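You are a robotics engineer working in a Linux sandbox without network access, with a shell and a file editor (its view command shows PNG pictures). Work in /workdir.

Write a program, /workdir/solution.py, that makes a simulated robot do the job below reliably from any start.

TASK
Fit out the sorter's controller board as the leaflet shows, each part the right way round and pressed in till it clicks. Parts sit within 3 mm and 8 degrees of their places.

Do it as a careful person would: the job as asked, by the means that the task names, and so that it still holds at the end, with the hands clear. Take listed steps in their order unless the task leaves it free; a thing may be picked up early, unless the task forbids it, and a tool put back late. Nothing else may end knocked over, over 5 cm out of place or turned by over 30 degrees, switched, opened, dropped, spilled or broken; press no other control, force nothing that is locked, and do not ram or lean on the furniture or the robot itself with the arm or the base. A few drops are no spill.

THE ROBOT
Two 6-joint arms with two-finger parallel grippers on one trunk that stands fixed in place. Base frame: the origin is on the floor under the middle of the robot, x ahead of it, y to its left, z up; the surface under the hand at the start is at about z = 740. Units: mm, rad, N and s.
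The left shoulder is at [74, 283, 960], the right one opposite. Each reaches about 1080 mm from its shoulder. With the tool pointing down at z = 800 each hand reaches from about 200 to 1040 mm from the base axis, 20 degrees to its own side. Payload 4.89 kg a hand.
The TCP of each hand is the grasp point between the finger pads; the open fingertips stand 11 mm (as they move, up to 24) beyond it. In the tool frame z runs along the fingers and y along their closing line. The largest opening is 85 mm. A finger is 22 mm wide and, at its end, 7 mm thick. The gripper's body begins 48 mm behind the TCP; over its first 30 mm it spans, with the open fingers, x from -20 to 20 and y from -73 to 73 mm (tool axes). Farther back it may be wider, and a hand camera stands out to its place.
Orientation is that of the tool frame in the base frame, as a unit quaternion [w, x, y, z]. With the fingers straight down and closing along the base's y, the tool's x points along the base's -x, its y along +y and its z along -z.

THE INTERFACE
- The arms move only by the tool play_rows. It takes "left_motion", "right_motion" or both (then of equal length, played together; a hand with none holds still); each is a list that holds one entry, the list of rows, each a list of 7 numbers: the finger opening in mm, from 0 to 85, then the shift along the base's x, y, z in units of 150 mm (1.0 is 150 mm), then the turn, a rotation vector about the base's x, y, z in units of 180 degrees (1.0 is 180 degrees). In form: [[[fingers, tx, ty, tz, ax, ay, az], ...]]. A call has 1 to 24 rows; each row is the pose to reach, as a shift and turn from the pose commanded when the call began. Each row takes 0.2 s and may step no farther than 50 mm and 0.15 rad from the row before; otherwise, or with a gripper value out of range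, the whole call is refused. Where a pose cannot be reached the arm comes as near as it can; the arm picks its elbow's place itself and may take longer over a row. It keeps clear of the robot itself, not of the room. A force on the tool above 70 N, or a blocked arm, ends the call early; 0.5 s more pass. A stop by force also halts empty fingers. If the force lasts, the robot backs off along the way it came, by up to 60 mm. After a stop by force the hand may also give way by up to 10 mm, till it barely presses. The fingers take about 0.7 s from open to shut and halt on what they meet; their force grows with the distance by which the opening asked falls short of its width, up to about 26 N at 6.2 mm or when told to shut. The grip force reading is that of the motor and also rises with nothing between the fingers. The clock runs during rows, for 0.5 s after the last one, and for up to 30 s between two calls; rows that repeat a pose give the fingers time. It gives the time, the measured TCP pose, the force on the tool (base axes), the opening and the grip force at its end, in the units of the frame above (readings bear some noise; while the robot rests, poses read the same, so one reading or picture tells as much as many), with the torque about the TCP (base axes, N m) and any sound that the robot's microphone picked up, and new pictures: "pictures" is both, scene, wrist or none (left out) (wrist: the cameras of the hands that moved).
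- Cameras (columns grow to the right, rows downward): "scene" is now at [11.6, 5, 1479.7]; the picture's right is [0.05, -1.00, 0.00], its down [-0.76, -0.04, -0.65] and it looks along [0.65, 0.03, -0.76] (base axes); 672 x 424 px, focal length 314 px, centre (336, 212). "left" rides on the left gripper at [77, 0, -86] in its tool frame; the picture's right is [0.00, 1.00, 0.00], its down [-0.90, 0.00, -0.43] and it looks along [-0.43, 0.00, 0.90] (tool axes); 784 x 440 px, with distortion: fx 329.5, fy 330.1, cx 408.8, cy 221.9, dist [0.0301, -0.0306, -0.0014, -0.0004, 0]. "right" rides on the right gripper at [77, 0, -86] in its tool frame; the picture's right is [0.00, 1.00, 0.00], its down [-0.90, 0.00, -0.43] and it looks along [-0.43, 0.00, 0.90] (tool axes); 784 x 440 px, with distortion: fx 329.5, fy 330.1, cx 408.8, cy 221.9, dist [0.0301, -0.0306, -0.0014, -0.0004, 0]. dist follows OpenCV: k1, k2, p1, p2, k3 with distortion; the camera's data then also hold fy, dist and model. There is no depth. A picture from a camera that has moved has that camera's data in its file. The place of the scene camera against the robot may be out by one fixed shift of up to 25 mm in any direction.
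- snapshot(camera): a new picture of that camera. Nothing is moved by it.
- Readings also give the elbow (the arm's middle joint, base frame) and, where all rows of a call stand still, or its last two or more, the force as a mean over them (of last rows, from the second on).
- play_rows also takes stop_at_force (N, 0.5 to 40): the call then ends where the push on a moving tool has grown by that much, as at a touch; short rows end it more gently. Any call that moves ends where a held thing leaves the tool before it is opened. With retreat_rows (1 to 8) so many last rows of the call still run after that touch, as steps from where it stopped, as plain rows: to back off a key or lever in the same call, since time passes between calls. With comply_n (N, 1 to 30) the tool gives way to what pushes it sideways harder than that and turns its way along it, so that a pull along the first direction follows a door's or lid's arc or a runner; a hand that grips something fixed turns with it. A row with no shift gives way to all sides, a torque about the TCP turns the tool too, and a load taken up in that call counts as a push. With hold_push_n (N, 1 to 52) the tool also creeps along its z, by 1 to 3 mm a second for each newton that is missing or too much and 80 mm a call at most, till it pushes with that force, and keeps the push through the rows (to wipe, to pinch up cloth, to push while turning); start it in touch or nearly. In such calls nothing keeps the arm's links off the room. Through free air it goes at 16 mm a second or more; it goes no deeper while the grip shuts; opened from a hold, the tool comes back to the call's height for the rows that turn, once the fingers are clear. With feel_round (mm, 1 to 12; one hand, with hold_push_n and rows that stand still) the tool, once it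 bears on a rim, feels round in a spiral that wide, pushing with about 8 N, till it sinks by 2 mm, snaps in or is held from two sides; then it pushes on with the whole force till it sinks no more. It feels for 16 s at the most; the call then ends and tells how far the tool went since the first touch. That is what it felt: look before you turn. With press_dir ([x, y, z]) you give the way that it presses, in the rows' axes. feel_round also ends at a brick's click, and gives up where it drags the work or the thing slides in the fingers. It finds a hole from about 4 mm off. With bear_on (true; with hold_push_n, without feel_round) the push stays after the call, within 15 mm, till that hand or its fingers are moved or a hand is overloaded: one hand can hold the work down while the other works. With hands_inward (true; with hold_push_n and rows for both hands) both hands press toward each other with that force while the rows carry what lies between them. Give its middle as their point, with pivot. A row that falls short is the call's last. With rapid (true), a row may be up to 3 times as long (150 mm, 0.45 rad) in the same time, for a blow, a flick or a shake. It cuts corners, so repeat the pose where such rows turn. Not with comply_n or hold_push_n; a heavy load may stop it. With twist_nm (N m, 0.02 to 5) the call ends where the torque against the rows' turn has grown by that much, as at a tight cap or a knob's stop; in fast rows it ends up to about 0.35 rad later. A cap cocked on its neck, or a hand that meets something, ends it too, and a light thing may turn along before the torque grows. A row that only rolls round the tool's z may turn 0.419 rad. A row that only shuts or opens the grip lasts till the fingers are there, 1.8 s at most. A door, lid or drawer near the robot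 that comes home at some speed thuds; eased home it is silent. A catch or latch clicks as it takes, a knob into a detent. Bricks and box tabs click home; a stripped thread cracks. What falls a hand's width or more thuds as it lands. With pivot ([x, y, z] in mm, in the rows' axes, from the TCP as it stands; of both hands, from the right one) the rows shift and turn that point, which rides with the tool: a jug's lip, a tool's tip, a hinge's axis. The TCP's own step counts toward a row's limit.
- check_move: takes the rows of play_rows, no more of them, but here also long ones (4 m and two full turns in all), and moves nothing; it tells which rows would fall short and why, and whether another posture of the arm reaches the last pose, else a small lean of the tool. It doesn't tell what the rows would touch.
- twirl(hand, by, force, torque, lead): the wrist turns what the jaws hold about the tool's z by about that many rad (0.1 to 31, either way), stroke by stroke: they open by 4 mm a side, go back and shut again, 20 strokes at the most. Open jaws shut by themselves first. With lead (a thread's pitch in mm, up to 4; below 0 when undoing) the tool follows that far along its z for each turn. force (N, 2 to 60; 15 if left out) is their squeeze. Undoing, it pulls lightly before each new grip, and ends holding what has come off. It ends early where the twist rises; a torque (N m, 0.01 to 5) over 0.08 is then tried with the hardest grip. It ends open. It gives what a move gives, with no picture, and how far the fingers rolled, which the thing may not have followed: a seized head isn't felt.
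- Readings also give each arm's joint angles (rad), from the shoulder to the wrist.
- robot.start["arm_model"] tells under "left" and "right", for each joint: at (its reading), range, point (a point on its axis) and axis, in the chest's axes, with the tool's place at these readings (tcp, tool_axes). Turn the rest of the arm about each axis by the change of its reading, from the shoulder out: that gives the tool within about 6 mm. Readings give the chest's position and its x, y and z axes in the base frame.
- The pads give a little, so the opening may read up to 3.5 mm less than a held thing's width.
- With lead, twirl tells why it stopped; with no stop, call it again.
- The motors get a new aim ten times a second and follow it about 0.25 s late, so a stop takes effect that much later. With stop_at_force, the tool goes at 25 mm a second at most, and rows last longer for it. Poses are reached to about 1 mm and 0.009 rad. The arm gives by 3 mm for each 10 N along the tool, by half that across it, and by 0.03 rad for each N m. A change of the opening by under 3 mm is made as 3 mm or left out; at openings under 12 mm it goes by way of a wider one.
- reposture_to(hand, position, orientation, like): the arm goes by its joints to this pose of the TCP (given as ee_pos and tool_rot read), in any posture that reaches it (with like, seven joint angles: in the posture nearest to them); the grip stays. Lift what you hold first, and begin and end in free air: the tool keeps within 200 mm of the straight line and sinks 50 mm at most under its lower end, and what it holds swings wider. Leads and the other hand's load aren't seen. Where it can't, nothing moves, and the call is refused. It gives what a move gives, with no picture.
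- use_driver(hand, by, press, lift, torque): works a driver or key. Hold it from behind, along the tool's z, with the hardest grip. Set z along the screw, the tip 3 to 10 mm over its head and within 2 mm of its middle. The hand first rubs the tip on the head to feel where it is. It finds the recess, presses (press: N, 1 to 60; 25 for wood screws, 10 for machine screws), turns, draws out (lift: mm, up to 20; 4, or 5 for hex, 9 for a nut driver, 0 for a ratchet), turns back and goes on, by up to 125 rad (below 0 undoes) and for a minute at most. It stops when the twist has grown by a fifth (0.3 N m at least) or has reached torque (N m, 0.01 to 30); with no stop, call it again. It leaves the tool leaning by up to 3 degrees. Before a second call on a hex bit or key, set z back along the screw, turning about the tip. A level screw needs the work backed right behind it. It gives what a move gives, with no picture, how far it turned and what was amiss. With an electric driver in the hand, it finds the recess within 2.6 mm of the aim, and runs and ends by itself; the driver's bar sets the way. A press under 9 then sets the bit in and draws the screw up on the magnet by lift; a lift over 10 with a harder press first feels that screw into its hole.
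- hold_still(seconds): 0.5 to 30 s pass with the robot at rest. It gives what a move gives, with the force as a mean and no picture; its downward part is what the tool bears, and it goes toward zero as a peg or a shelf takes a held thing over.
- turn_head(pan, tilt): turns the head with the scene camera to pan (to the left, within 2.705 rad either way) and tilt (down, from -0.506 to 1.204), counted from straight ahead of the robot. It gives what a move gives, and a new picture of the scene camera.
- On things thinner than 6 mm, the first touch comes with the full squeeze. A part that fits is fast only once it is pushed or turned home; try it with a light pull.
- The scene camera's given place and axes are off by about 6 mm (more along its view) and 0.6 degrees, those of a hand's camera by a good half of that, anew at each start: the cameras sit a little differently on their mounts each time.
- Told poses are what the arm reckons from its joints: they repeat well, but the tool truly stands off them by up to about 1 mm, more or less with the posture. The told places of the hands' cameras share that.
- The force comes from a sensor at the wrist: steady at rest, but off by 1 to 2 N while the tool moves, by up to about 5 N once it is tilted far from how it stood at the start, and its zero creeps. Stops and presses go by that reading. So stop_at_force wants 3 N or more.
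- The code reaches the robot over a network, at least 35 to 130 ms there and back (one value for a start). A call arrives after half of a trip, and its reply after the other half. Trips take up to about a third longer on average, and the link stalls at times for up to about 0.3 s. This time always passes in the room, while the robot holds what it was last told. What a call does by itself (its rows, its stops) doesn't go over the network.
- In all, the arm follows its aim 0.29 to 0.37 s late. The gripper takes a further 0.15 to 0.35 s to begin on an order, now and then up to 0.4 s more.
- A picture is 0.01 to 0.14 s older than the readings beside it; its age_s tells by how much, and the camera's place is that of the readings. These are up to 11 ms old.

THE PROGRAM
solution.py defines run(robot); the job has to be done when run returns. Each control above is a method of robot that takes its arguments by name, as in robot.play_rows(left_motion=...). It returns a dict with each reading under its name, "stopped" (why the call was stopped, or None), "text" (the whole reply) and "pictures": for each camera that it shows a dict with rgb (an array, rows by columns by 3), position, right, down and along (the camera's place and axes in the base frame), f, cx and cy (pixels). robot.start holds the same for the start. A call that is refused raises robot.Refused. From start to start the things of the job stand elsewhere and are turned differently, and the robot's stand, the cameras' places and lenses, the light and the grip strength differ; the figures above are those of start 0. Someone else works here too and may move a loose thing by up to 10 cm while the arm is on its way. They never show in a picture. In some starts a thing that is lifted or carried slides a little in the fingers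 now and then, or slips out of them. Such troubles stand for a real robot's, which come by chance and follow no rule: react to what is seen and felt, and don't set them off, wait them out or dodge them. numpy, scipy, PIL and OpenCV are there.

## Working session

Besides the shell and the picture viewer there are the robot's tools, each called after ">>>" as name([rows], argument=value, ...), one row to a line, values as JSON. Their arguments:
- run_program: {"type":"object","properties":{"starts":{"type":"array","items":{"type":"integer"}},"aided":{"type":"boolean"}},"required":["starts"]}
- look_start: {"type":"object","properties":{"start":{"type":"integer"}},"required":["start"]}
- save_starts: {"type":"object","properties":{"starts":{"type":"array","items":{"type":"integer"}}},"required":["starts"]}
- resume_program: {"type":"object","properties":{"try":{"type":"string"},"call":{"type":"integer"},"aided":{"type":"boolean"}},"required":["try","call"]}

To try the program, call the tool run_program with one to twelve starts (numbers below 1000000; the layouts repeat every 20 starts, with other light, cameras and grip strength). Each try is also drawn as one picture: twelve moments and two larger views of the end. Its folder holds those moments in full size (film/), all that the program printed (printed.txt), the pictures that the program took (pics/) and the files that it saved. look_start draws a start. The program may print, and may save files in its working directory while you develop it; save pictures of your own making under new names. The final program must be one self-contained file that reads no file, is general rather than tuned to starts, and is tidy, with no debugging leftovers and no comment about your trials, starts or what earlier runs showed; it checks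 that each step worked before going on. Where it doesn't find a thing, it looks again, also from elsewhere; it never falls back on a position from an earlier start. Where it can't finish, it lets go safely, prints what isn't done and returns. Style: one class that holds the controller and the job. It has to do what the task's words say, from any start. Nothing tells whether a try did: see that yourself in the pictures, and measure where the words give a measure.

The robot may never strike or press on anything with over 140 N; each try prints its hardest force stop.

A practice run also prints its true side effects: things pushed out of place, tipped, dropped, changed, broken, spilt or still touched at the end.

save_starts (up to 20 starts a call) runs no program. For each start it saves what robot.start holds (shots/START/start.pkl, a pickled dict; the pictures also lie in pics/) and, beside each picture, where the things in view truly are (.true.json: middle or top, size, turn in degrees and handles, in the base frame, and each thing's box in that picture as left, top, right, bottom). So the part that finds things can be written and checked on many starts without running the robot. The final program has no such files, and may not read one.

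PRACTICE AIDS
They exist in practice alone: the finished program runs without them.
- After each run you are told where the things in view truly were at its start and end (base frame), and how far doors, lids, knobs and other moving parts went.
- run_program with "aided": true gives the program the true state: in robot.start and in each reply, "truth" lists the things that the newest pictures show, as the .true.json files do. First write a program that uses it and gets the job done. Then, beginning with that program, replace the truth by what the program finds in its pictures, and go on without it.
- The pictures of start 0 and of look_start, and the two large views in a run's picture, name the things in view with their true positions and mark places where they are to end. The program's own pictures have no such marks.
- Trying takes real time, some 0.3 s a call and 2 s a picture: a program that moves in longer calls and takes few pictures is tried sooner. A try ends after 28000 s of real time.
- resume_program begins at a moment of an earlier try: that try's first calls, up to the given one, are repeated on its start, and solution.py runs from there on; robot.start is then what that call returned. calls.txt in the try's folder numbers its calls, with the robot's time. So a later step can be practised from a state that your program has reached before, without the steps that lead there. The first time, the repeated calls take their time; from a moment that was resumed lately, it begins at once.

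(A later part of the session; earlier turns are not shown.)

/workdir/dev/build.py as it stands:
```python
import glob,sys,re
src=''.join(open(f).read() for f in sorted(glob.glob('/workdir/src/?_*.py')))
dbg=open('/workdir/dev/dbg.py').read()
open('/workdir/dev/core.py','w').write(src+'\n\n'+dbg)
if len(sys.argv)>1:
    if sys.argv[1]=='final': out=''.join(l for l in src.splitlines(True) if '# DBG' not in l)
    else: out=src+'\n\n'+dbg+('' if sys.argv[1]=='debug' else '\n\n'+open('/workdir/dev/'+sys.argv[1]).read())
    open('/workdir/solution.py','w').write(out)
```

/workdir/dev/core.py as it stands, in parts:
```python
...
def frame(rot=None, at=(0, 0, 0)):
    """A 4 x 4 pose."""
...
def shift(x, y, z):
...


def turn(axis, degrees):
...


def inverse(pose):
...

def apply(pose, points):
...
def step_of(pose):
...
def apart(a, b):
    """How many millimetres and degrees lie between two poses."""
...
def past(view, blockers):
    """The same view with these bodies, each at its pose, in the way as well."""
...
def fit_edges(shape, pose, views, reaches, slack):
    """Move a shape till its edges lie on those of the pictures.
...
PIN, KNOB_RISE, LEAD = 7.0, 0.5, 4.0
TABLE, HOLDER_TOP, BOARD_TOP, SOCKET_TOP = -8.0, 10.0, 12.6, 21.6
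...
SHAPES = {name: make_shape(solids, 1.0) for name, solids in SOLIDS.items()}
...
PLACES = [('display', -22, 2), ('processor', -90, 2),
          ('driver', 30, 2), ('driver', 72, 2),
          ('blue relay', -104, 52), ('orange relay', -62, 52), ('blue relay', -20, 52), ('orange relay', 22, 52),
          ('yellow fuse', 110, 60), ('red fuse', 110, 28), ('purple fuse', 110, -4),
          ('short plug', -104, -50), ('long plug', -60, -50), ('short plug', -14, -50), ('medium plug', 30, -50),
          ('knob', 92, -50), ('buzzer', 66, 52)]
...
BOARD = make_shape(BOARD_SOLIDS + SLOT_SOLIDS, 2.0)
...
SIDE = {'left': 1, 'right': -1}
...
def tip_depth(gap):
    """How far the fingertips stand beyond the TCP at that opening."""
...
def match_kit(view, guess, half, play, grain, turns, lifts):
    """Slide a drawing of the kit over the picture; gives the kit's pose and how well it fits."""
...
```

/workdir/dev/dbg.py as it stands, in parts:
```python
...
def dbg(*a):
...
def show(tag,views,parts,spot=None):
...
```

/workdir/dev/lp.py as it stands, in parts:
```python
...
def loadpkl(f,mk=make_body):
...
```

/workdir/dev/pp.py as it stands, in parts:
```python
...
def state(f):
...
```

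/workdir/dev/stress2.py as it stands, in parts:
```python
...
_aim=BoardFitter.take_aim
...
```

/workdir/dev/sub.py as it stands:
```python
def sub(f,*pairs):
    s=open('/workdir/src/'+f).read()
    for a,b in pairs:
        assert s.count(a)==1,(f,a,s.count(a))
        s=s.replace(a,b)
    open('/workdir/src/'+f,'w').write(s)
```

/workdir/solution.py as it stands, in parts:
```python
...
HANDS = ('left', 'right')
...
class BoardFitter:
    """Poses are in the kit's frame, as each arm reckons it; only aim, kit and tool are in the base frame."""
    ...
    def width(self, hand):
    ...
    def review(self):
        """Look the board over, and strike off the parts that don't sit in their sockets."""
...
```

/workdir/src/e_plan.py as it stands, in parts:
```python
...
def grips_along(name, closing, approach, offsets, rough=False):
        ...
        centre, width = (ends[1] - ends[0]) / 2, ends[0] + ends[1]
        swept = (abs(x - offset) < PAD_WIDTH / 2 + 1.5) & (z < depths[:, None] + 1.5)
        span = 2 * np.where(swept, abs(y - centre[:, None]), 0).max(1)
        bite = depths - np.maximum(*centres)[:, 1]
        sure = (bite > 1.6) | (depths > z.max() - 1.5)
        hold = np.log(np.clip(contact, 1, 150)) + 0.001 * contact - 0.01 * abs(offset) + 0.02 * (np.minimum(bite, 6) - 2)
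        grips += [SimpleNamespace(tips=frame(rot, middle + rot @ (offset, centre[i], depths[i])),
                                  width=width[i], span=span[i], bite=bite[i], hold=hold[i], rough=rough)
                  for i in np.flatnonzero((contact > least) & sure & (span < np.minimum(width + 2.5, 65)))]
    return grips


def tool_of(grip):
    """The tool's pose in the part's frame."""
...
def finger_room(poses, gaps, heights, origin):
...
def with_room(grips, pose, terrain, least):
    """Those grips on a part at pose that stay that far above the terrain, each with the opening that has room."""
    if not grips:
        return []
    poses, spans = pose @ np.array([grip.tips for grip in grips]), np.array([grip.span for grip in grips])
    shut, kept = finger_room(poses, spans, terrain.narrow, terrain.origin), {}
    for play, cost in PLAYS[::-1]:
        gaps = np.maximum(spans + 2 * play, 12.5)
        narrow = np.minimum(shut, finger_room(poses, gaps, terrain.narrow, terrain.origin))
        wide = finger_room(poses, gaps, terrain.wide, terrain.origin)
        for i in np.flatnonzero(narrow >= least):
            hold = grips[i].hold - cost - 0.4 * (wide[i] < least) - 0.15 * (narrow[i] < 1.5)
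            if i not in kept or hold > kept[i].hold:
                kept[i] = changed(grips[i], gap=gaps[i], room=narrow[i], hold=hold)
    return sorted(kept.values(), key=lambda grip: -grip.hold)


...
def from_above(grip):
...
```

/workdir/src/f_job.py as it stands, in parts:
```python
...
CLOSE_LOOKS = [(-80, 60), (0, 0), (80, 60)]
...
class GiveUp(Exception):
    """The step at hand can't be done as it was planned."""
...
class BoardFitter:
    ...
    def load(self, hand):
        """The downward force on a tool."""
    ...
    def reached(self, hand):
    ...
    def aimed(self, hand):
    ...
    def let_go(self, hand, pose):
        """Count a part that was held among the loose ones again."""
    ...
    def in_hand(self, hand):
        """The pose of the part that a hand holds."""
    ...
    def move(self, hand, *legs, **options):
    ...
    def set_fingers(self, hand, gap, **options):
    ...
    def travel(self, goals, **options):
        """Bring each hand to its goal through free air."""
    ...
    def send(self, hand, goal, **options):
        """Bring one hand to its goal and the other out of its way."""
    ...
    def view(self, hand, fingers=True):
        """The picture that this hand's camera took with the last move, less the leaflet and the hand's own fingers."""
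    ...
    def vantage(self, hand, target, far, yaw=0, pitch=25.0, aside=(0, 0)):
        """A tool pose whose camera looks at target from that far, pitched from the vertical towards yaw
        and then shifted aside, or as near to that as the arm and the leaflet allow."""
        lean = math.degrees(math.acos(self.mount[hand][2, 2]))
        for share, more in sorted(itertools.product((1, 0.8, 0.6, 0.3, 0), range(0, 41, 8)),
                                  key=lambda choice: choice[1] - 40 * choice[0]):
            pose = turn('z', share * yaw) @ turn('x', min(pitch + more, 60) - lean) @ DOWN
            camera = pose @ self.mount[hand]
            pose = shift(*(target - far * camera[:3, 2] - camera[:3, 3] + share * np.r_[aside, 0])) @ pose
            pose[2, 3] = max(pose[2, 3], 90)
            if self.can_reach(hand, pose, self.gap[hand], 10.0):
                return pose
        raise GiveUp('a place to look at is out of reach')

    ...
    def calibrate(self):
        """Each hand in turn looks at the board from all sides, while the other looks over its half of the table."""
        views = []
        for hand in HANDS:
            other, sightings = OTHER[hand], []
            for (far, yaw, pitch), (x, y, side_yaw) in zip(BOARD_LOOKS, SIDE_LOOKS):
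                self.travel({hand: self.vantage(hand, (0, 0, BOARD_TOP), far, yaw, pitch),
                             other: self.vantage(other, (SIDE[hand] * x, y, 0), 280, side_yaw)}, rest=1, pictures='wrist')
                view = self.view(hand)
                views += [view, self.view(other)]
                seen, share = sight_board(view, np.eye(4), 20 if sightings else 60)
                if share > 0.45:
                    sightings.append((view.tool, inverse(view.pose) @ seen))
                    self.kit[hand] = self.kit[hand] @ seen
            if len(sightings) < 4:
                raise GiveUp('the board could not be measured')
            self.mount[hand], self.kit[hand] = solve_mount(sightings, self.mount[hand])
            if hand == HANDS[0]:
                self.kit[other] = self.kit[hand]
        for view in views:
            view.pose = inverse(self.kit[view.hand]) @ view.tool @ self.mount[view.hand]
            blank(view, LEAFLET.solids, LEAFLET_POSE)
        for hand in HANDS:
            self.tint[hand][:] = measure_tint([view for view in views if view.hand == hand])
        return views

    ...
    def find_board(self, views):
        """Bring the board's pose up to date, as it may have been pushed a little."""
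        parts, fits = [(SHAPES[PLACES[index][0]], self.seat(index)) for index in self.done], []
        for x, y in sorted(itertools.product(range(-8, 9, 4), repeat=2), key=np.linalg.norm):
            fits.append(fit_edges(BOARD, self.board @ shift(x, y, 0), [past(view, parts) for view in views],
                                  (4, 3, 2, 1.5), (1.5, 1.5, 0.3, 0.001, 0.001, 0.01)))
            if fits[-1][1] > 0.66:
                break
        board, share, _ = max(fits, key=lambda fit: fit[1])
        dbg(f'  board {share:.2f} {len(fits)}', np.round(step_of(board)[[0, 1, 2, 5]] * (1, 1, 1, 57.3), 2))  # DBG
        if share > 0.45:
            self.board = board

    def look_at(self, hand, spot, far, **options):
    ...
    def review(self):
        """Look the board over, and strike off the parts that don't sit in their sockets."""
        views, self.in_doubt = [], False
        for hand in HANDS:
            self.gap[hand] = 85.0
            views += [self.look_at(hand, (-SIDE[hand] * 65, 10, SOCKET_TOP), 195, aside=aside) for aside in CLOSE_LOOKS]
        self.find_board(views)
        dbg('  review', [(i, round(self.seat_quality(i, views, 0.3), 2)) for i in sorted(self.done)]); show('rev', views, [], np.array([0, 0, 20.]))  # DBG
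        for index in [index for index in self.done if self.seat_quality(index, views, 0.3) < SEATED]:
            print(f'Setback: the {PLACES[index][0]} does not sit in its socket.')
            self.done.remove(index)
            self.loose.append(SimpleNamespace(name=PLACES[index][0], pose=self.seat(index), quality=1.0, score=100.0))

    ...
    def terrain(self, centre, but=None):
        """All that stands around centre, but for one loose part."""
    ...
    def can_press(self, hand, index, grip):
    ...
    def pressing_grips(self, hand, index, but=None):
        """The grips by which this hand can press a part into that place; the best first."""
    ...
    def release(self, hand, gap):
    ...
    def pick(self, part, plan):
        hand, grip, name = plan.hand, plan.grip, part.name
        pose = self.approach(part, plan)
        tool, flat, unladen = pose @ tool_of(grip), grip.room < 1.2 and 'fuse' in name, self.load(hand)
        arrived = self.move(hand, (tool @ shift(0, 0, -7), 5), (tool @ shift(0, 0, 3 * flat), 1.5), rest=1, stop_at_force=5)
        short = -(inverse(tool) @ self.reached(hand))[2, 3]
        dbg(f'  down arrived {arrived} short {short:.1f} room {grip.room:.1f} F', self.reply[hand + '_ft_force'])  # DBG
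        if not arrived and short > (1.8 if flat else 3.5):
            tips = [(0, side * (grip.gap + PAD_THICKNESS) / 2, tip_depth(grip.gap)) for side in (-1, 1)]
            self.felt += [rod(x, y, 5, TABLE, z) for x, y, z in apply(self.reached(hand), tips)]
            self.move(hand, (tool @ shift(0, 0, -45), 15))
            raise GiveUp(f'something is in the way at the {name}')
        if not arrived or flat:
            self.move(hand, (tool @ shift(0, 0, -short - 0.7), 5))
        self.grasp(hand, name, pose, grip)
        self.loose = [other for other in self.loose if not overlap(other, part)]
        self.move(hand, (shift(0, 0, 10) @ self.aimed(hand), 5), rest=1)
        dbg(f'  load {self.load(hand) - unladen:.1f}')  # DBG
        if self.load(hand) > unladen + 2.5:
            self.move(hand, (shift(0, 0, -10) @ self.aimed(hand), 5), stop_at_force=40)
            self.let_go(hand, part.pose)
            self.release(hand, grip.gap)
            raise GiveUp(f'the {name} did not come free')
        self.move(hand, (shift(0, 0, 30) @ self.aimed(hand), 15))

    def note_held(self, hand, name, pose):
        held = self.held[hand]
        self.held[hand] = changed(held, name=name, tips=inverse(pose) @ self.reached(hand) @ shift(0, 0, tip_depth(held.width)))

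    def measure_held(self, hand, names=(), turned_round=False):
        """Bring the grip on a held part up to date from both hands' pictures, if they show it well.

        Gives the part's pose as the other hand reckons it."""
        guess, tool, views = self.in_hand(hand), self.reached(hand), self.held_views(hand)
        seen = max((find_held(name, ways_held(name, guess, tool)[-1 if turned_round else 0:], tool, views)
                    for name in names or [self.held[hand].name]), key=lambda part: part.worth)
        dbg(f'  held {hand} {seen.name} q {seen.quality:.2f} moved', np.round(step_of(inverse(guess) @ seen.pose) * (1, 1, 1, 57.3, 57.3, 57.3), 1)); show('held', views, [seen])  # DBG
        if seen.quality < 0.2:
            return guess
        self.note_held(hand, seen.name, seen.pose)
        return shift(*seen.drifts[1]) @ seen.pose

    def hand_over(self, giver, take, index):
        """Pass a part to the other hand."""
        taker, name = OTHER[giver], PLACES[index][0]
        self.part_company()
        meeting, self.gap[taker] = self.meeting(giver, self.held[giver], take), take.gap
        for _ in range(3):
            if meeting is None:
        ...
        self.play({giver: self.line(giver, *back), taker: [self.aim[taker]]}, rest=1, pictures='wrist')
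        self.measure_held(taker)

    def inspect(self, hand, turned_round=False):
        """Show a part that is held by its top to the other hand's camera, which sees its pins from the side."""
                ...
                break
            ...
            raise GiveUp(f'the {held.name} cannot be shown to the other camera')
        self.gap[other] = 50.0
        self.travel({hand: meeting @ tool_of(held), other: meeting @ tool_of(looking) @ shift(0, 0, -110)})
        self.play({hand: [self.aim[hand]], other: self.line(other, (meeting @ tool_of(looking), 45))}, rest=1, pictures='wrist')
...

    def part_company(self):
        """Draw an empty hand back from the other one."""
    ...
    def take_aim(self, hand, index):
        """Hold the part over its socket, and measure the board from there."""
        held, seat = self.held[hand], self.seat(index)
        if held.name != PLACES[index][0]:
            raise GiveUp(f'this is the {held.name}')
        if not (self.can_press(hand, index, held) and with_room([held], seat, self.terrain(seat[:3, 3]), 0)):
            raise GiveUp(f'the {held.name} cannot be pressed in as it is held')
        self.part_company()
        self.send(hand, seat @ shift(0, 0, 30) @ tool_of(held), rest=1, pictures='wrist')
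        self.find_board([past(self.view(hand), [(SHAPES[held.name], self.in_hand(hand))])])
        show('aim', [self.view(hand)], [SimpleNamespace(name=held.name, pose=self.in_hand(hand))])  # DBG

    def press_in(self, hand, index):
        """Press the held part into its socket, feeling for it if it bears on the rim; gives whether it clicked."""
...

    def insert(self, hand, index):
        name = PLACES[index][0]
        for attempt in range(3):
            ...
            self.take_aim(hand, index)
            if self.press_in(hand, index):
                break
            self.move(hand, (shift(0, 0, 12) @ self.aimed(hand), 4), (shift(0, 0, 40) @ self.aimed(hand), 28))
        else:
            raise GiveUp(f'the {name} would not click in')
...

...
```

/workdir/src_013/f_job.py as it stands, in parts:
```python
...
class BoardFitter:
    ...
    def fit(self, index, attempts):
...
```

```bash
cd /workdir && cp -r src src_016 && cd dev && cat > e1.py <<'E'
from sub import sub
sub('e_plan.py',
("for i in np.flatnonzero((contact > least) & sure & (span < np.minimum(width + 2.5, 65)))]",
 "for i in np.flatnonzero((contact > least) & sure & (width > 3) & (span < np.minimum(width + 2.5, 65)))]"),
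("""        narrow = np.minimum(shut, finger_room(poses, gaps, terrain.narrow, terrain.origin))
        wide = finger_room(poses, gaps, terrain.wide, terrain.origin)
""","""        opened, wide = (finger_room(poses, gaps, heights, terrain.origin) for heights in (terrain.narrow, terrain.wide))
        narrow = np.minimum(shut, opened)
"""),
("gap=gaps[i], room=narrow[i], hold=hold)","gap=gaps[i], room=max(shut[i], opened[i]), hold=hold)"))
sub('f_job.py',
("""        for share, more in sorted(itertools.product((1, 0.8, 0.6, 0.3, 0), range(0, 41, 8)),
                                  key=lambda choice: choice[1] - 40 * choice[0]):""",
"""        for share, more in sorted(itertools.product((1, 0.8, 0.6, 0.3, 0), range(-32, 41, 8)),
                                  key=lambda choice: max(choice[1], -2 * choice[1]) - 40 * choice[0]):"""),
("""        \"\"\"Bring the board's pose up to date, as it may have been pushed a little.\"\"\"
        parts, fits = [(SHAPES[PLACES[index][0]], self.seat(index)) for index in self.done], []
        for x, y in sorted(itertools.product(range(-8, 9, 4), repeat=2), key=np.linalg.norm):
            fits.append(fit_edges(BOARD, self.board @ shift(x, y, 0), [past(view, parts) for view in views],
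                                  (4, 3, 2, 1.5), (1.5, 1.5, 0.3, 0.001, 0.001, 0.01)))
""","""        \"\"\"Bring the board's pose up to date, as it may have been pushed.\"\"\"
        far = (match_kit(view, self.board, (130, 80), 110, 2, range(-30, 31, 2), [0])[0] for view in views)
        near = (self.board @ shift(x, y, 0) for x, y in itertools.product(range(-8, 9, 4), repeat=2))
        fits = []
        for board in itertools.chain([self.board], far, near):
            parts = [(SHAPES[PLACES[index][0]], board @ inverse(self.board) @ self.seat(index)) for index in self.done]
            fits.append(fit_edges(BOARD, board, [past(view, parts) for view in views],
                                  (4, 3, 2, 1.5), (1.5, 1.5, 0.3, 0.001, 0.001, 0.01)))
"""),
("""            views += [self.look_at(hand, (-SIDE[hand] * 65, 10, SOCKET_TOP), 195, aside=aside) for aside in CLOSE_LOOKS]
""","""            spot = apply(self.board, np.array([-SIDE[hand] * 65, 10, SOCKET_TOP]))
            views += [self.look_at(hand, spot, 195, aside=aside) for aside in CLOSE_LOOKS]
"""),
("""        if not arrived or flat:
            self.move(hand, (tool @ shift(0, 0, -short - 0.7), 5))
""","""        if not arrived or flat:
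            self.move(hand, (tool @ shift(0, 0, -short - 0.7 if short > -2.45 else 0.5), 5))
"""),
("""        self.move(hand, (shift(0, 0, 10) @ self.aimed(hand), 5), rest=1)
        dbg(f'  load {self.load(hand) - unladen:.1f}')  # DBG
        if self.load(hand) > unladen + 2.5:
            self.move(hand, (shift(0, 0, -10) @ self.aimed(hand), 5), stop_at_force=40)
            self.let_go(hand, part.pose)
            self.release(hand, grip.gap)
            raise GiveUp(f'the {name} did not come free')
        self.move(hand, (shift(0, 0, 30) @ self.aimed(hand), 15))
""","""        if not self.lift(hand, unladen):
            self.let_go(hand, part.pose)
            self.release(hand, grip.gap)
            raise GiveUp(f'the {name} did not come free')

    def lift(self, hand, unladen):
        \"\"\"Raise a part, unless its weight shows that it sticks to something; gives whether it came free.\"\"\"
        self.move(hand, (shift(0, 0, 12) @ self.aimed(hand), 4), rest=1)
        dbg(f'  load {self.load(hand) - unladen:.1f}')  # DBG
        if self.load(hand) > unladen + 2.5:
            self.move(hand, (shift(0, 0, -12) @ self.aimed(hand), 4), stop_at_force=40)
            return False
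        self.move(hand, (shift(0, 0, 30) @ self.aimed(hand), 15))
        return True
"""),
("""        self.measure_held(taker)

""","""        tips = self.held[taker].tips
        self.measure_held(taker)
        if from_above(self.held[taker]) and np.greater(apart(tips, self.held[taker].tips), (2.5, 4)).any():
            self.inspect(taker)

"""),
("""        self.gap[other] = 50.0
        self.travel(""","""        self.part_company()
        self.gap[other] = 50.0
        self.travel("""),
("""        held, seat = self.held[hand], self.seat(index)
        if held.name != PLACES[index][0]:
            raise GiveUp(f'this is the {held.name}')
        if not (self.can_press(hand, index, held) and with_room([held], seat, self.terrain(seat[:3, 3]), 0)):
            raise GiveUp(f'the {held.name} cannot be pressed in as it is held')
        self.part_company()
        self.send(hand, seat @ shift(0, 0, 30) @ tool_of(held), rest=1, pictures='wrist')
        self.find_board([past(self.view(hand), [(SHAPES[held.name], self.in_hand(hand))])])
        show('aim', [self.view(hand)], [SimpleNamespace(name=held.name, pose=self.in_hand(hand))])  # DBG
""","""        held = self.held[hand]
        if held.name != PLACES[index][0]:
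            raise GiveUp(f'this is the {held.name}')
        for _ in range(3):
            seat = self.seat(index)
            if not (self.can_press(hand, index, held) and with_room([held], seat, self.terrain(seat[:3, 3]), 0)):
                raise GiveUp(f'the {held.name} cannot be pressed in as it is held')
            self.part_company()
            self.send(hand, seat @ shift(0, 0, 30) @ tool_of(held), rest=1, pictures='wrist')
            self.find_board([past(self.view(hand), [(SHAPES[held.name], self.in_hand(hand))])])
            show('aim', [self.view(hand)], [SimpleNamespace(name=held.name, pose=self.in_hand(hand))])  # DBG
            if apart(seat, self.seat(index))[0] < 5:
                return
        raise GiveUp('the board does not stay in one place')
"""),
("""    def insert(self, hand, index):
""","""    def press_home(self, hand, index):
        \"\"\"Let go of a part that sticks in its socket, so that it can right itself, and push on it with the shut fingers.\"\"\"
        held, seat = self.held[hand], self.seat(index)
        tips = next(self.pressing_grips(hand, index), held).tips
        tool = seat @ frame(tips[:3, :3], (0, 0, SHAPES[held.name].corners[:, 2].max())) @ shift(0, 0, -tip_depth(0))
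        self.let_go(hand, seat)
        self.release(hand, max(held.width + 6, 12.5))
        self.set_fingers(hand, 0.0)
        self.move(hand, (shift(0, 0, 20) @ tool, 10), rest=1)
        self.move(hand, (shift(0, 0, PIN + 3) @ tool, 2.5), (shift(0, 0, -10) @ tool, 1.2), rest=1, stop_at_force=25)
        dbg('  home', np.round((inverse(tool) @ self.reached(hand))[:3, 3], 1), self.reply[hand + '_ft_force'], self.clicked)  # DBG
        self.move(hand, (shift(0, 0, 45) @ tool, 15))
        if not self.clicked:
            raise GiveUp(f'the {held.name} sticks in its socket')
        self.loose.pop()
        self.done.add(index)
        self.in_doubt = True

    def insert(self, hand, index):
"""),
("""            if self.press_in(hand, index):
                break
            self.move(hand, (shift(0, 0, 12) @ self.aimed(hand), 4), (shift(0, 0, 40) @ self.aimed(hand), 28))
""","""            unladen = self.load(hand)
            if self.press_in(hand, index):
                break
            if not self.lift(hand, unladen):
                return self.press_home(hand, index)
"""))
E
python e1.py && cd .. && python dev/build.py && cat dev/u5.py dev/lp.py dev/pp.py dev/dbg.py
```

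```text
from pp import *
from lp import loadpkl
import core,glob,re
core.dbg=lambda *a:print(*a,end=' ')
def f_at(r,n):
    ps=[p for p in sorted(glob.glob(f'../runs/{r}/p[0-9]*.pkl')) if int(p[-7:-4])<=n]
    return state(ps[-1][8:])[0]
for a in sys.argv[1:]:
    r,n=a.split(':'); n=int(n); f=f_at(r,n); vs,_,_=loadpkl(f'../runs/{r}/d{n:03d}_rev.pkl')
    f.done.add(f.step); t=time.time(); f.find_board(vs)
    print(a,'%.0fs'%(time.time()-t),' '.join(f'{i}{"" if i in f.done else "X"}:{f.seat_quality(i,vs,.3):.2f}' for i in range(17)))
for g in sorted(glob.glob('../runs/015_start1*/d*_sat.pkl')):
    vs,parts,_=loadpkl(g)
    if parts[0].name=='buzzer':
        r=g.split('/')[2]; f=f_at(r,int(g[-11:-8])); f.board=parts[0].pose@shift(-66,-52,-SOCKET_TOP); print('%.2f'%f.seat_quality(16,[changed(vs[0],shaded=True)],.8),end=' ')
from core import *
import glob,re,sys
def loadpkl(f,mk=make_body):
    vs,parts,spot=pickle.load(open(f,'rb')); out=[]
    for d in vs:
        v=SimpleNamespace(**{'shaded':False,'doubt':.3,**d}); v.rgb=cv2.imdecode(d['rgb'],1); v.free=cv2.imdecode(d['free'],0); v.blockers=[(mk(s),P) for s,P in d['blockers']]; out.append(v)
    return out,parts,spot
def tile(v,parts,c=None,size=130,half=27,txt=''):
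    c=middle_of(parts[0]) if c is None else c
    if parts and parts[0].name in('processor','display'): half*=1.5
    uv=project(v,np.array(c,float)); h=half*v.focal[0]/apply(inverse(v.pose),c)[2]
    M=np.array([[size/2/h,0,size/2-uv[0]*size/2/h],[0,size/2/h,size/2-uv[1]*size/2/h]])
    im=cv2.warpAffine(v.rgb,M,(size,size),flags=cv2.INTER_CUBIC); im=(255*(im/max(60,np.percentile(im,98))).clip(0,1)**.7).astype(np.uint8)
    for p in parts:
        sh=SHAPES[p.name]; i=visible(sh,apply(inverse(p.pose),v.pose[:3,3])); pts=apply(p.pose,sh.points[i]); pts=pts[shows(v,pts)]
        for u,w in np.round(project(v,pts)@M[:,:2].T+M[:,2]).astype(int):
            if 0<=u<size and 0<=w<size: im[w,u]=(255,255,0)
    cv2.putText(im,txt,(2,10),0,.38,(255,0,255)); return im
def sheet(ims,n=12,f='/workdir/pics/a.png'):
    ims=ims+[0*ims[0]]*(-len(ims)%n); cv2.imwrite(f,np.vstack([np.hstack(ims[i:i+n]) for i in range(0,len(ims),n)])[...,::-1])
from q3 import *
def state(f):
    d,p,i=pickle.load(open('../runs/'+f,'rb')); F=BoardFitter.__new__(BoardFitter); vars(F).update(d); return F,p,i
import pickle
np.set_printoptions(suppress=True,linewidth=200)
_N=[0]
def dbg(*a):
    with open('log.txt','a') as f: print(*a,file=f)
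def show(tag,views,parts,spot=None):
    _N[0]+=1; ims=[]
    for v in views:
        c=middle_of(parts[0]) if parts else spot; half=40 if parts and parts[0].name in('processor','display') else 27; size=150
        uv=project(v,np.array(c,float)); h=half*v.focal[0]/apply(inverse(v.pose),c)[2]
        M=np.array([[size/2/h,0,size/2-uv[0]*size/2/h],[0,size/2/h,size/2-uv[1]*size/2/h]])
        im=cv2.warpAffine(v.rgb,M,(size,size),flags=cv2.INTER_CUBIC); im=(255*(im/max(60,np.percentile(im,98))).clip(0,1)**.7).astype(np.uint8)
        for p in parts:
            sh=SHAPES[p.name]; i=visible(sh,apply(inverse(p.pose),v.pose[:3,3])); pts=apply(p.pose,sh.points[i]); pts=pts[shows(v,pts)]
            for u,w in np.round(project(v,pts)@M[:,:2].T+M[:,2]).astype(int):
                if 0<=u<size and 0<=w<size: im[w,u]=(255,255,0)
        cv2.putText(im,f'{_N[0]} {tag}',(2,10),0,.38,(255,0,255)); ims.append(im)
    cv2.imwrite(f'd{_N[0]:03d}_{tag}.png',np.hstack(ims)[...,::-1]); dbg(f'      [{_N[0]}]')
    pickle.dump(([dict(vars(v),rgb=cv2.imencode('.png',v.rgb)[1],free=cv2.imencode('.png',v.free)[1],blockers=[(b.solids,P) for b,P in v.blockers]) for v in views],parts,spot),open(f'd{_N[0]:03d}_{tag}.pkl','wb'))
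_plan=BoardFitter.plan
def _logged_plan(self,part,index):
    if not hasattr(self,'reply'): return _plan(self,part,index)
    T=[(np.linalg.norm(apply(inverse(self.kit['left']),t['centre'])-middle_of(part)),t) for t in self.reply.get('truth') or [] if 'centre' in t]
    if T:
        d,t=min(T,key=lambda x:x[0]); tilt=math.degrees(math.acos(np.clip(part.pose[2,2],-1,1)))
        if d>4 or abs(tilt-t.get('tilt',0))>12: dbg(f'  TRUTH {t["name"]} d {d:.1f} tilt {t.get("tilt",0)} mine {tilt:.0f}')
    dbg('  up',np.round(part.pose[2,:3],2))
    pickle.dump(({k:v for k,v in vars(self).items() if k not in('robot','reply')},part,index),open(f'p{_N[0]:03d}.pkl','wb'))
    return _plan(self,part,index)
BoardFitter.plan=_logged_plan
```

```bash
cd /workdir/dev && cat > w3.py <<'E'
from pp import *
from lp import loadpkl
import core,glob,re
core.dbg=lambda *a:print(*a,end=' ')
def f_at(r,n):
    ps=[p for p in sorted(glob.glob(f'../runs/{r}/p[0-9]*.pkl')) if int(p[-7:-4])<=n]
    return state(ps[-1][8:])[0]
rng=np.random.default_rng(0)
for n in (44,45):
    f=f_at('016_start116',n); vs,_,_=loadpkl(glob.glob(f'../runs/016_start116/d{n:03d}_*.pkl')[0]); t=time.time(); f.find_board(vs); print('%.1fs'%(time.time()-t))
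G=sorted(glob.glob('../runs/015_start1*/d*_aim.pkl'))
for g in [G[i] for i in rng.choice(len(G),14,replace=False)]:
    r=g.split('/')[2]; n=int(g[-11:-8]); f=f_at(r,n); vs,parts,_=loadpkl(g)
    off=shift(*rng.uniform(-1,1,2)*rng.choice([6,20,70]),0)@turn('z',rng.uniform(-1,1)*rng.choice([2,20])); f.board=off
    t=time.time(); f.find_board([past(vs[0],[(SHAPES[parts[0].name],parts[0].pose)])]); print(r,n,len(f.done),np.round(step_of(off)[[0,1,5]]*(1,1,57.3)),'%.1fs'%(time.time()-t))
E
OMP_NUM_THREADS=1 python w3.py
```

```text
  board 0.42 29 [-18.34 -86.57   0.02  11.05] 4.9s
  board 0.48 29 [-17.79 -87.04  -0.06  12.08] 5.2s
  board 0.77 2 [-0.08  1.1  -0.02  0.04] 015_start123 122 14 [ 3. -4.  1.] 0.5s
  board 0.77 2 [ 0.02  0.22  0.1  -0.03] 015_start128 18 1 [-8. -3. -2.] 0.4s
  board 0.48 27 [-0.63  2.68 -0.01  0.04] 015_start138 169 12 [2. 2. 5.] 2.1s
  board 0.70 2 [ 0.3   0.98 -0.07 -0.01] 015_start131 181 15 [20. 19.  7.] 0.5s
  board 0.81 2 [-0.03  0.44  0.08 -0.05] 015_start136 66 6 [  8.  -4. -15.] 0.5s
  board 0.77 2 [ 0.24  2.9  -0.08  0.57] 015_start128 124 9 [  4. -27.  -1.] 0.4s
  board 0.76 2 [-0.13  1.   -0.08 -0.03] 015_start130 111 12 [ 61. -20.   0.] 0.5s
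  board 0.80 2 [-0.1   0.47 -0.03 -0.  ] 015_start130 90 9 [ 1. -2. -0.] 0.4s
  board 0.42 27 [ 0.63 -1.67 -0.1   0.65] 015_start127 4 0 [-38.  17.  -2.] 1.5s
  board 0.47 27 [ 0.12  1.38  0.09 -0.6 ] 015_start133 50 7 [ 40. -36.   2.] 2.0s
  board 0.77 2 [-0.4   0.68 -0.05 -0.02] 015_start123 59 7 [-2. -4. -2.] 0.4s
  board 0.75 2 [-0.13  0.15 -0.02  0.  ] 015_start123 26 3 [-38. -63.  -4.] 0.4s
  board 0.78 2 [ 0.22  0.81  0.04 -0.06] 015_start136 79 7 [-5.  1. -8.] 0.4s
  board 0.35 27 [ 0.98 -2.9  -0.16  0.58] 015_start133 4 0 [-42.  62.  -5.] 1.5s
```

```bash
cd /workdir/dev && cat > e2.py <<'E'
from sub import sub
sub('f_job.py',
("""        far = (match_kit(view, self.board, (130, 80), 110, 2, range(-30, 31, 2), [0])[0] for view in views)
        near = (self.board @ shift(x, y, 0) for x, y in itertools.product(range(-8, 9, 4), repeat=2))
        fits = []
        for board in itertools.chain([self.board], far, near):
""","""        def guesses():
            yield self.board
            for view in views:
                rough, _ = match_kit(view, self.board, (130, 80), 110, 2, range(-30, 31, 2), [0])
                yield match_kit(view, rough, (130, 80), 8, 1, np.arange(-2, 2.1, 0.5), [0])[0]
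            for x, y in itertools.product((0, -3, 3), repeat=2):
                yield max(fits, key=lambda fit: fit[1])[0] @ shift(x, y, 0)

        fits = []
        for board in guesses():
"""),
("""        if share > 0.45:
            self.board = board""","""        if share > 0.52:
            self.board = board"""))
E
python e2.py && python build.py && sed -i 's/,14,replace/,40,replace/' w3.py && OMP_NUM_THREADS=1 python w3.py | cut -c1-110; grep -B3 "board 0.53" ../runs/016*/log.txt | cut -c1-150
```

```text
  board 0.82 2 [-18.24 -84.85  -0.05  12.04] 0.8s
  board 0.82 2 [-18.18 -85.14  -0.04  12.07] 0.7s
  board 0.81 2 [ 0.14  0.85 -0.1   0.03] 015_start136 105 9 [ 3. -7.  4.] 0.6s
  board 0.82 2 [0.12 0.56 0.04 0.07] 015_start130 78 8 [ -4.  16. -11.] 0.6s
  board 0.76 2 [-0.04  1.01 -0.08 -0.03] 015_start130 111 12 [-17.  13.   1.] 0.6s
  board 0.80 2 [-0.2   0.67  0.08  0.03] 015_start139 131 11 [ 5. -5. -7.] 0.6s
  board 0.81 2 [-0.24  0.39  0.04  0.04] 015_start134 133 9 [ -1.   4. -11.] 0.6s
  board 0.79 2 [-0.46  1.31 -0.04  0.02] 015_start123 131 15 [ -1.  -4. -16.] 0.6s
  board 0.79 2 [-0.45  0.47 -0.08  0.02] 015_start123 15 2 [ -8.   7. -12.] 0.6s
  board 0.72 2 [ 0.15  1.52  0.02 -0.03] 015_start136 164 15 [-19. -55.   5.] 0.6s
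  board 0.74 2 [-0.12  0.65  0.06  0.  ] 015_start139 55 5 [-8. 64. -0.] 0.6s
  board 0.78 2 [-0.42  1.18  0.03  0.08] 015_start127 110 10 [ 5. 20.  2.] 0.6s
  board 0.82 2 [-0.43  0.63 -0.01 -0.03] 015_start123 44 6 [10. -0.  0.] 0.6s
  board 0.76 2 [ 0.18  0.27  0.01 -0.04] 015_start131 49 6 [-12.  33.   8.] 0.6s
  board 0.73 2 [-0.38  0.2   0.05 -0.01] 015_start123 32 4 [-54.  32.  17.] 0.6s
  board 0.71 2 [ 0.23  1.02  0.07 -0.08] 015_start125 134 16 [-68.  51.  19.] 0.6s
  board 0.81 2 [ 1.05  0.67 -0.1  -0.05] 015_start129 112 12 [-49.  66.   2.] 0.6s
  board 0.78 2 [-0.07  0.09  0.02  0.06] 015_start138 14 1 [ -3. -37.   1.] 0.5s
  board 0.81 2 [-0.51  1.06 -0.01  0.01] 015_start123 105 12 [-33.   5.  -0.] 0.6s
  board 0.72 2 [-0.35  0.41  0.03  0.  ] 015_start139 39 3 [-64.  32.   5.] 0.5s
  board 0.80 2 [-0.07  0.01  0.03  0.01] 015_start125 4 0 [ 3. -6.  1.] 0.5s
  board 0.80 2 [ 1.24  0.71 -0.15 -0.03] 015_start129 118 13 [ 17. -17.  14.] 0.6s
  board 0.75 2 [ 0.03 -0.07 -0.06  0.  ] 015_start131 9 1 [-2. -1.  2.] 0.5s
  board 0.78 2 [ 0.23  0.8   0.04 -0.06] 015_start136 79 7 [-10. -10.   2.] 0.6s
  board 0.81 2 [ 0.64  0.15 -0.18  0.  ] 015_start133 103 8 [-5. -3.  3.] 0.6s
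  board 0.79 2 [-0.24 -0.03  0.16  0.05] 015_start134 26 3 [12.  2. -1.] 0.6s
  board 0.81 2 [-0.18 -0.28  0.07  0.01] 015_start129 20 2 [13.  5. 18.] 0.6s
  board 0.79 2 [-0.01 -0.07  0.03  0.01] 015_start128 13 0 [ 2.  4. 14.] 0.6s
  board 0.70 2 [ 0.16  1.15 -0.08 -0.08] 015_start130 139 16 [ -1.   5. -18.] 0.6s
  board 0.76 2 [ 1.08  0.92  0.08 -0.11] 015_start129 151 16 [-12.  46.  -2.] 0.6s
  board 0.73 2 [ 0.13  0.29  0.12 -0.02] 015_start136 48 4 [-17.   6.  -9.] 0.6s
  board 0.75 2 [-0.1  -0.12  0.01  0.03] 015_start133 18 2 [ 62. -52.   1.] 0.5s
  board 0.79 1 [ 0.21 -0.3  -0.   -0.06] 015_start138 4 0 [-1. -1. -0.] 0.0s
  board 0.74 2 [-0.18  0.78 -0.04 -0.01] 015_start125 103 12 [ 39. -27.  -9.] 0.6s
  board 0.78 2 [-0.06  0.82  0.   -0.01] 015_start134 178 13 [53.  1. -6.] 0.6s
  board 0.81 2 [-0.07  0.41 -0.03  0.03] 015_start130 90 9 [-26. -44.   2.] 0.5s
  board 0.81 2 [-0.38  0.29 -0.04  0.01] 015_start123 4 0 [24. 64. 17.] 0.6s
  board 0.77 2 [ 0.32  2.5  -0.16  0.69] 015_start128 124 9 [ 50. -35.  -1.] 0.6s
  board 0.77 2 [-0.07  0.3   0.1  -0.02] 015_start128 18 1 [ 30. -47.  -4.] 0.6s
  board 0.80 2 [-0.62  0.14  0.   -0.01] 015_start134 9 1 [  9.  11. -12.] 0.6s
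  board 0.77 2 [-0.22  1.06  0.08  0.01] 015_start130 128 15 [  1. -16.   2.] 0.6s
  board 0.74 2 [ 0.17  0.31 -0.08 -0.06] 015_start131 58 7 [-20.  11.  19.] 0.6s
../runs/016_start100/log.txt-  load 11.4
../runs/016_start100/log.txt-  !! the yellow fuse did not come free
../runs/016_start100/log.txt-== 8 yellow fuse t=319
../runs/016_start100/log.txt:  board 0.53 25 [-0.33  2.6   0.01  0.07]
```

```bash
cd /workdir/dev && sed -i 's/if share > 0.52:/if share > 0.58:/' ../src/f_job.py && python build.py && cat reg.py regd.py && (OMP_NUM_THREADS=1 timeout 560 python reg.py r3a.pkl 0 2 > r3a.txt 2>&1 & OMP_NUM_THREADS=1 timeout 560 python reg.py r3b.pkl 1 2 > r3b.txt 2>&1; wait); tail -3 r3a.txt r3b.txt
```

```text
from q2 import *
out={}
for s in range(int(sys.argv[2]),20,int(sys.argv[3])):
    A,_,P,K=pickle.load(open(f'A{s}.pkl','rb')); f=mk(K); f.loose=distinct(P)
    for i,(n,_,_) in enumerate(PLACES):
        c=[p for p in f.loose if p.name==n]
        if c:
            p=c[0]
            try: out[s,i,n]=desc(f.plan(p,i))
            except GiveUp as e: out[s,i,n]=str(e)
            f.loose=[q for q in f.loose if q is not p]
        f.done.add(i)
pickle.dump(out,open(sys.argv[1],'wb'))
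import pickle,sys,re
a={};b={}
for k in 'ab': a.update(pickle.load(open(f'{sys.argv[1]}{k}.pkl','rb'))); b.update(pickle.load(open(f'{sys.argv[2]}{k}.pkl','rb')))
def st(x): return re.sub(r' h\d\.\d|take \d\.\d','',x)
def sq(x): return re.sub(r' +',' ',x).replace('-0.','0.').replace('0. ','0 ')
n=0;seen=set()
for k in a:
    if st(a[k])!=st(b[k]):
        n+=1
        if k[2].split()[-1] not in seen or a[k][:5]!=b[k][:5]: seen.add(k[2].split()[-1]); print(k,'\n  ',sq(a[k]),'\n  ',sq(b[k]))
print(n,len(a))tail: option used in invalid context -- 3
```

```bash
cd /workdir/dev && cat r3a.txt r3b.txt; ls -la r3*.pkl; python - <<'E'
import pickle,collections
a={}
for k in 'ab': a.update(pickle.load(open(f'r3{k}.pkl','rb')))
print(len(a),collections.Counter(v.split()[0] for v in a.values()))
import re
for k,v in sorted(a.items()):
    h=re.search(r' h(-?\d\.\d)',v)
    if not v.startswith(('hand','press')) or (h and float(h[1])<2.3): print(k,re.sub(r' +',' ',v)[:110])
E
```

```text
-rw-r--r-- 1 agent agent 18043 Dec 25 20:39 r3a.pkl
-rw-r--r-- 1 agent agent 17672 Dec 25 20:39 r3b.pkl
335 Counter({'hand': 213, 'press': 93, 'lay': 29})
(0, 10, 'purple fuse') lay down right h0.9 lean0 gap32 room0.7 [-9.9 -2.3 3.9] c[-0. 0. -1.]
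(1, 8, 'yellow fuse') lay down left h2.9 lean0 gap30 room1.5 [ 0. -1.4 8.4] c[1. 0. 0.]
(1, 10, 'purple fuse') lay down right h3.6 lean0 gap30 room0.6 [ 0. -2. 5.4] c[1. 0. 0.]
(2, 8, 'yellow fuse') lay down left h3.6 lean1 gap30 room0.5 [ 0. -2.3 7. ] c[-1. -0. 0.]
(2, 10, 'purple fuse') lay down right h3.3 lean1 gap29 room0.7 [ 0. -1.7 -2.2] c[1. 0. 0.]
(3, 8, 'yellow fuse') lay down left h3.5 lean1 gap30 room1.0 [ 0. -1.9 6.9] c[1. 0. 0.]
(3, 11, 'short plug') lay down left h4.1 lean1 gap33 room2.0 [ 3.1 -4.3 4.6] c[0. 0. 1.]
(4, 3, 'driver') hand over left h2.1 lean0 gap24 room6.5 [ 0. 1.6 -5. ] c[-1. 0. 0.] take 4.2 [-0. 0. 11.] c[0. 1. 0.] lean0
(4, 13, 'short plug') lay down left h5.2 lean2 gap25 room2.2 [ 0. -4.3 7.5] c[1. 0. 0.]
(5, 8, 'yellow fuse') lay down left h1.2 lean0 gap30 room0.7 [ 1.6 -1.7 -5.9] c[ 1. -0. 0.]
(5, 11, 'short plug') hand over left h1.9 lean15 gap25 room1.7 [ 0. 5.8 -4.6] c[1. 0. 0.] take 3.4 [-0. -0. 13.3] c[0. 1. 0.] lean0
(5, 16, 'buzzer') hand over right h2.1 lean15 gap27 room1.9 [ 0. 1.4 -7.5] c[1. 0. 0.] take 2.2 [-0. -0. 9.] c[-1. 0. 0.] lean0
(6, 8, 'yellow fuse') lay down left h1.8 lean3 gap27 room0.6 [-1.5 -1.6 4. ] c[0. 0. 1.]
(7, 8, 'yellow fuse') hand over left h2.2 lean2 gap29 room0.9 [ 0. -0.6 -6.6] c[1. 0. 0.] take 4.5 [-0. 0. 9.] c[0. 1. 0.] lean0
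(7, 9, 'red fuse') lay down right h0.8 lean0 gap33 room0.7 [-11.8 -0.9 3.6] c[ 0. 0. -1.]
(7, 10, 'purple fuse') lay down right h3.1 lean0 gap30 room0.7 [ 0. -2.5 15.9] c[1. 0. 0.]
(8, 4, 'blue relay') lay down left h4.6 lean14 gap33 room12.8 [ 0.7 -3.7 11.4] c[ 0. 0. -1.]
(8, 10, 'purple fuse') lay down right h3.1 lean1 gap30 room0.6 [ 0. -1.7 3.9] c[-1. -0. 0.]
(9, 8, 'yellow fuse') lay down left h3.6 lean0 gap30 room0.7 [ 0. -1.8 5.4] c[1. 0. 0.]
(9, 10, 'purple fuse') lay down right h3.6 lean0 gap30 room0.8 [ 0. -1.9 5.4] c[-1. -0. 0.]
(10, 11, 'short plug') hand over left h2.0 lean15 gap25 room1.8 [ 0. 6. -4.6] c[1. 0. 0.] take 3.4 [-0. -0. 13.3] c[0. 1. 0.] lean0
(11, 9, 'red fuse') lay down right h3.5 lean1 gap30 room1.0 [ 0. -2. 8.4] c[1. 0. 0.]
(11, 10, 'purple fuse') lay down right h3.5 lean1 gap30 room0.7 [ 0. -1.7 3.9] c[1. 0. 0.]
(11, 14, 'medium plug') hand over left h2.0 lean0 gap30 room0.5 [ 0. 4. -2.8] c[1. 0. 0.] take 4.5 [-0. -0. 11.3] c[0. 1. 0.] lean0
(12, 14, 'medium plug') lay down left h4.9 lean2 gap33 room1.7 [ 0. -4.4 4.6] c[0. 0. 1.]
(13, 12, 'long plug') hand over right h2.1 lean1 gap35 room0.5 [ 0. 4.2 -4.2] c[1. 0. 0.] take 4.7 [-0. -0. 10.3] c[0. 1. 0.] lean0
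(14, 6, 'blue relay') lay down right h5.3 lean1 gap34 room2.3 [ 0. -2.3 6.8] c[1. 0. 0.]
(14, 14, 'medium plug') lay down left h4.8 lean0 gap33 room2.0 [-3. -4.5 4.6] c[0. 0. 1.]
(15, 9, 'red fuse') lay down right h1.3 lean0 gap32 room0.8 [ 0. -1.7 3.9] c[ 0. 0. -1.]
(15, 10, 'purple fuse') lay down right h0.5 lean0 gap28 room2.1 [ 2.8 -1.4 17.8] c[-1. -0. 0.]
(16, 8, 'yellow fuse') lay down left h1.2 lean0 gap32 room0.9 [-0. -1.6 3.9] c[-0. -0. 1.]
(16, 9, 'red fuse') lay down right h3.2 lean0 gap30 room0.7 [ 0. -1.9 5.4] c[1. 0. 0.]
(16, 13, 'short plug') lay down right h4.6 lean1 gap33 room1.7 [-0. -4.5 4.6] c[-0. 0. -1.]
(17, 8, 'yellow fuse') lay down left h2.7 lean3 gap30 room0.9 [ 0. -2. 17.4] c[1. 0. 0.]
(17, 10, 'purple fuse') lay down right h2.5 lean1 gap30 room0.7 [ 0. -2.5 17.4] c[1. 0. 0.]
(18, 10, 'purple fuse') lay down right h1.6 lean0 gap32 room0.8 [-0. -1.8 3.9] c[ 0. 0. -1.]
```

```bash
cd /workdir && ls runs/016_start116/p*.pkl | tail -12 | head -6; cat dev/build.py; cat > dev/rs1.py <<'E'
def run(robot):
    R='/workdir/runs/016_start116/'
    import glob
    f=[p for p in sorted(glob.glob(R+'p[0-9]*.pkl')) if int(p[-7:-4])<=43][-1]
    d,p,i=pickle.load(open(f,'rb'))
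    F=BoardFitter.__new__(BoardFitter); vars(F).update(d); F.robot=robot; F.reply=robot.start
    F.aim={h:F.tool(h) for h in HANDS}; F.gap={'left':F.width('left'),'right':0.0}
    vs,parts,_=pickle.load(open(R+'d043_aim.pkl','rb'))
    tool=vs[0]['pose']@inverse(F.mount['right'])
    F.loose=[q for q in F.loose if q.name!='red fuse']
    F.held={'right':SimpleNamespace(name='red fuse',width=6.0,gap=16.0,span=6.0,hold=4,rough=False,tips=inverse(parts[0].pose)@tool@shift(0,0,tip_depth(6)))}
    F.board=shift(-.29,.36,0); F.clicked=False
    dbg(F.reply['right_ft_force'], np.round(F.in_hand('right')[:3,3],1))
    try:
        if not F.lift('right',0.0):
            F.press_home('right',9)
    except GiveUp as e: dbg('!!',e)
    dbg(F.done)
    F.review()
    dbg(F.done)
E
python dev/build.py rs1.py && tail -30 solution.py | head -8
```

```text
runs/016_start116/p005.pkl
runs/016_start116/p010.pkl
runs/016_start116/p015.pkl
runs/016_start116/p017.pkl
runs/016_start116/p023.pkl
runs/016_start116/p025.pkl
import glob,sys,re
src=''.join(open(f).read() for f in sorted(glob.glob('/workdir/src/?_*.py')))
dbg=open('/workdir/dev/dbg.py').read()
open('/workdir/dev/core.py','w').write(src+'\n\n'+dbg)
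if len(sys.argv)>1:
    if sys.argv[1]=='final': out=''.join(l for l in src.splitlines(True) if '# DBG' not in l)
    else: out=src+'\n\n'+dbg+('' if sys.argv[1]=='debug' else '\n\n'+open('/workdir/dev/'+sys.argv[1]).read())
    open('/workdir/solution.py','w').write(out)
    T=[(np.linalg.norm(apply(inverse(self.kit['left']),t['centre'])-middle_of(part)),t) for t in self.reply.get('truth') or [] if 'centre' in t]
    if T:
        d,t=min(T,key=lambda x:x[0]); tilt=math.degrees(math.acos(np.clip(part.pose[2,2],-1,1)))
        if d>4 or abs(tilt-t.get('tilt',0))>12: dbg(f'  TRUTH {t["name"]} d {d:.1f} tilt {t.get("tilt",0)} mine {tilt:.0f}')
    dbg('  up',np.round(part.pose[2,:3],2))
    pickle.dump(({k:v for k,v in vars(self).items() if k not in('robot','reply')},part,index),open(f'p{_N[0]:03d}.pkl','wb'))
    return _plan(self,part,index)
BoardFitter.plan=_logged_plan
```

>>> resume_program(try="016_start116", call=247, aided=true)

```text
start 116: the program ran to its end; ended at 775 s after 16 calls; force stops 0; side effects: none; picture: runs/017_start116/film.png
truly, at the start (base frame, mm): blue relay middle [752.0, 332.0, 758.0], turned 19.0 degrees; orange relay middle [605.0, 413.0, 753.0], turned -15.0 degrees; blue relay middle [742.0, -22.0, 758.0], turned 67.0 degrees; orange relay middle [652.0, 231.0, 758.0], turned -10.0 degrees; yellow fuse middle [495.0, 250.0, 750.0], turned 169.0 degrees; red fuse middle [406.0, -288.0, 742.0], turned 140.0 degrees; purple fuse middle [530.0, -125.0, 762.0], turned -90.0 degrees; red driver board middle [562.0, 354.0, 758.0], turned 26.0 degrees; red driver board middle [712.0, -227.0, 758.0], turned -22.0 degrees; processor board middle [605.0, -140.0, 760.0], turned -90.0 degrees; display board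 middle [605.0, 265.0, 759.0], turned -90.0 degrees; short terminal plug middle [597.0, 333.0, 754.0], turned 98.0 degrees; long terminal plug middle [726.0, -80.0, 754.0], turned 98.0 degrees; short terminal plug middle [651.0, -189.0, 754.0], turned -1.0 degrees; medium terminal plug middle [530.0, 245.0, 762.0], turned 0.0 degrees; black buzzer middle [558.0, -132.0, 758.0], turned -143.0 degrees
truly, at the end (base frame, mm): blue relay middle [752.0, 332.0, 758.0], turned 19.0 degrees; orange relay middle [605.0, 413.0, 753.0], turned -14.0 degrees; blue relay middle [742.0, -22.0, 758.0], turned 67.0 degrees; orange relay middle [652.0, 231.0, 758.0], turned -10.0 degrees; yellow fuse middle [655.0, -50.0, 774.0], turned -90.0 degrees; red fuse middle [611.0, -49.0, 768.0], turned 90.0 degrees; purple fuse middle [530.0, -125.0, 762.0], turned -90.0 degrees; red driver board middle [562.0, 354.0, 758.0], turned 26.0 degrees; red driver board middle [712.0, -227.0, 758.0], turned -22.0 degrees; processor board middle [605.0, -140.0, 759.0], turned -90.0 degrees; display board middle [605.0, 265.0, 759.0], turned -90.0 degrees; short terminal plug middle [597.0, 332.0, 754.0], turned 98.0 degrees; long terminal plug middle [726.0, -81.0, 754.0], turned 98.0 degrees; short terminal plug middle [651.0, -189.0, 754.0], turned -1.0 degrees; medium terminal plug middle [530.0, 245.0, 762.0], turned 0.0 degrees; black buzzer middle [558.0, -132.0, 758.0], turned -143.0 degrees
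```

```bash
cd /workdir; cat runs/017_start116/log.txt | cut -c1-200; ls runs/017_start116 runs/017_start116/pics | head -40
```

```text
[1.6, -0.2, 0.9] [111.1  29.5  27.1]
  load 11.1
  home [0.4 1.  9.7] [2.1, -1.0, 2.6] False
!! the red fuse sticks in its socket
{8}
  board 0.83 1 [0.06 0.29 0.01 0.07]
  review [(8, 0.81)]
      [1]
{8}
runs/017_start116:
calls.txt
d001_rev.pkl
d001_rev.png
film
film.png
log.txt
pics
printed.txt
solution.py

runs/017_start116/pics:
301_left.json
301_left.png
302_left.json
302_left.png
303_left.json
303_left.png
305_right.json
305_right.png
306_right.json
306_right.png
307_right.json
307_right.png
```

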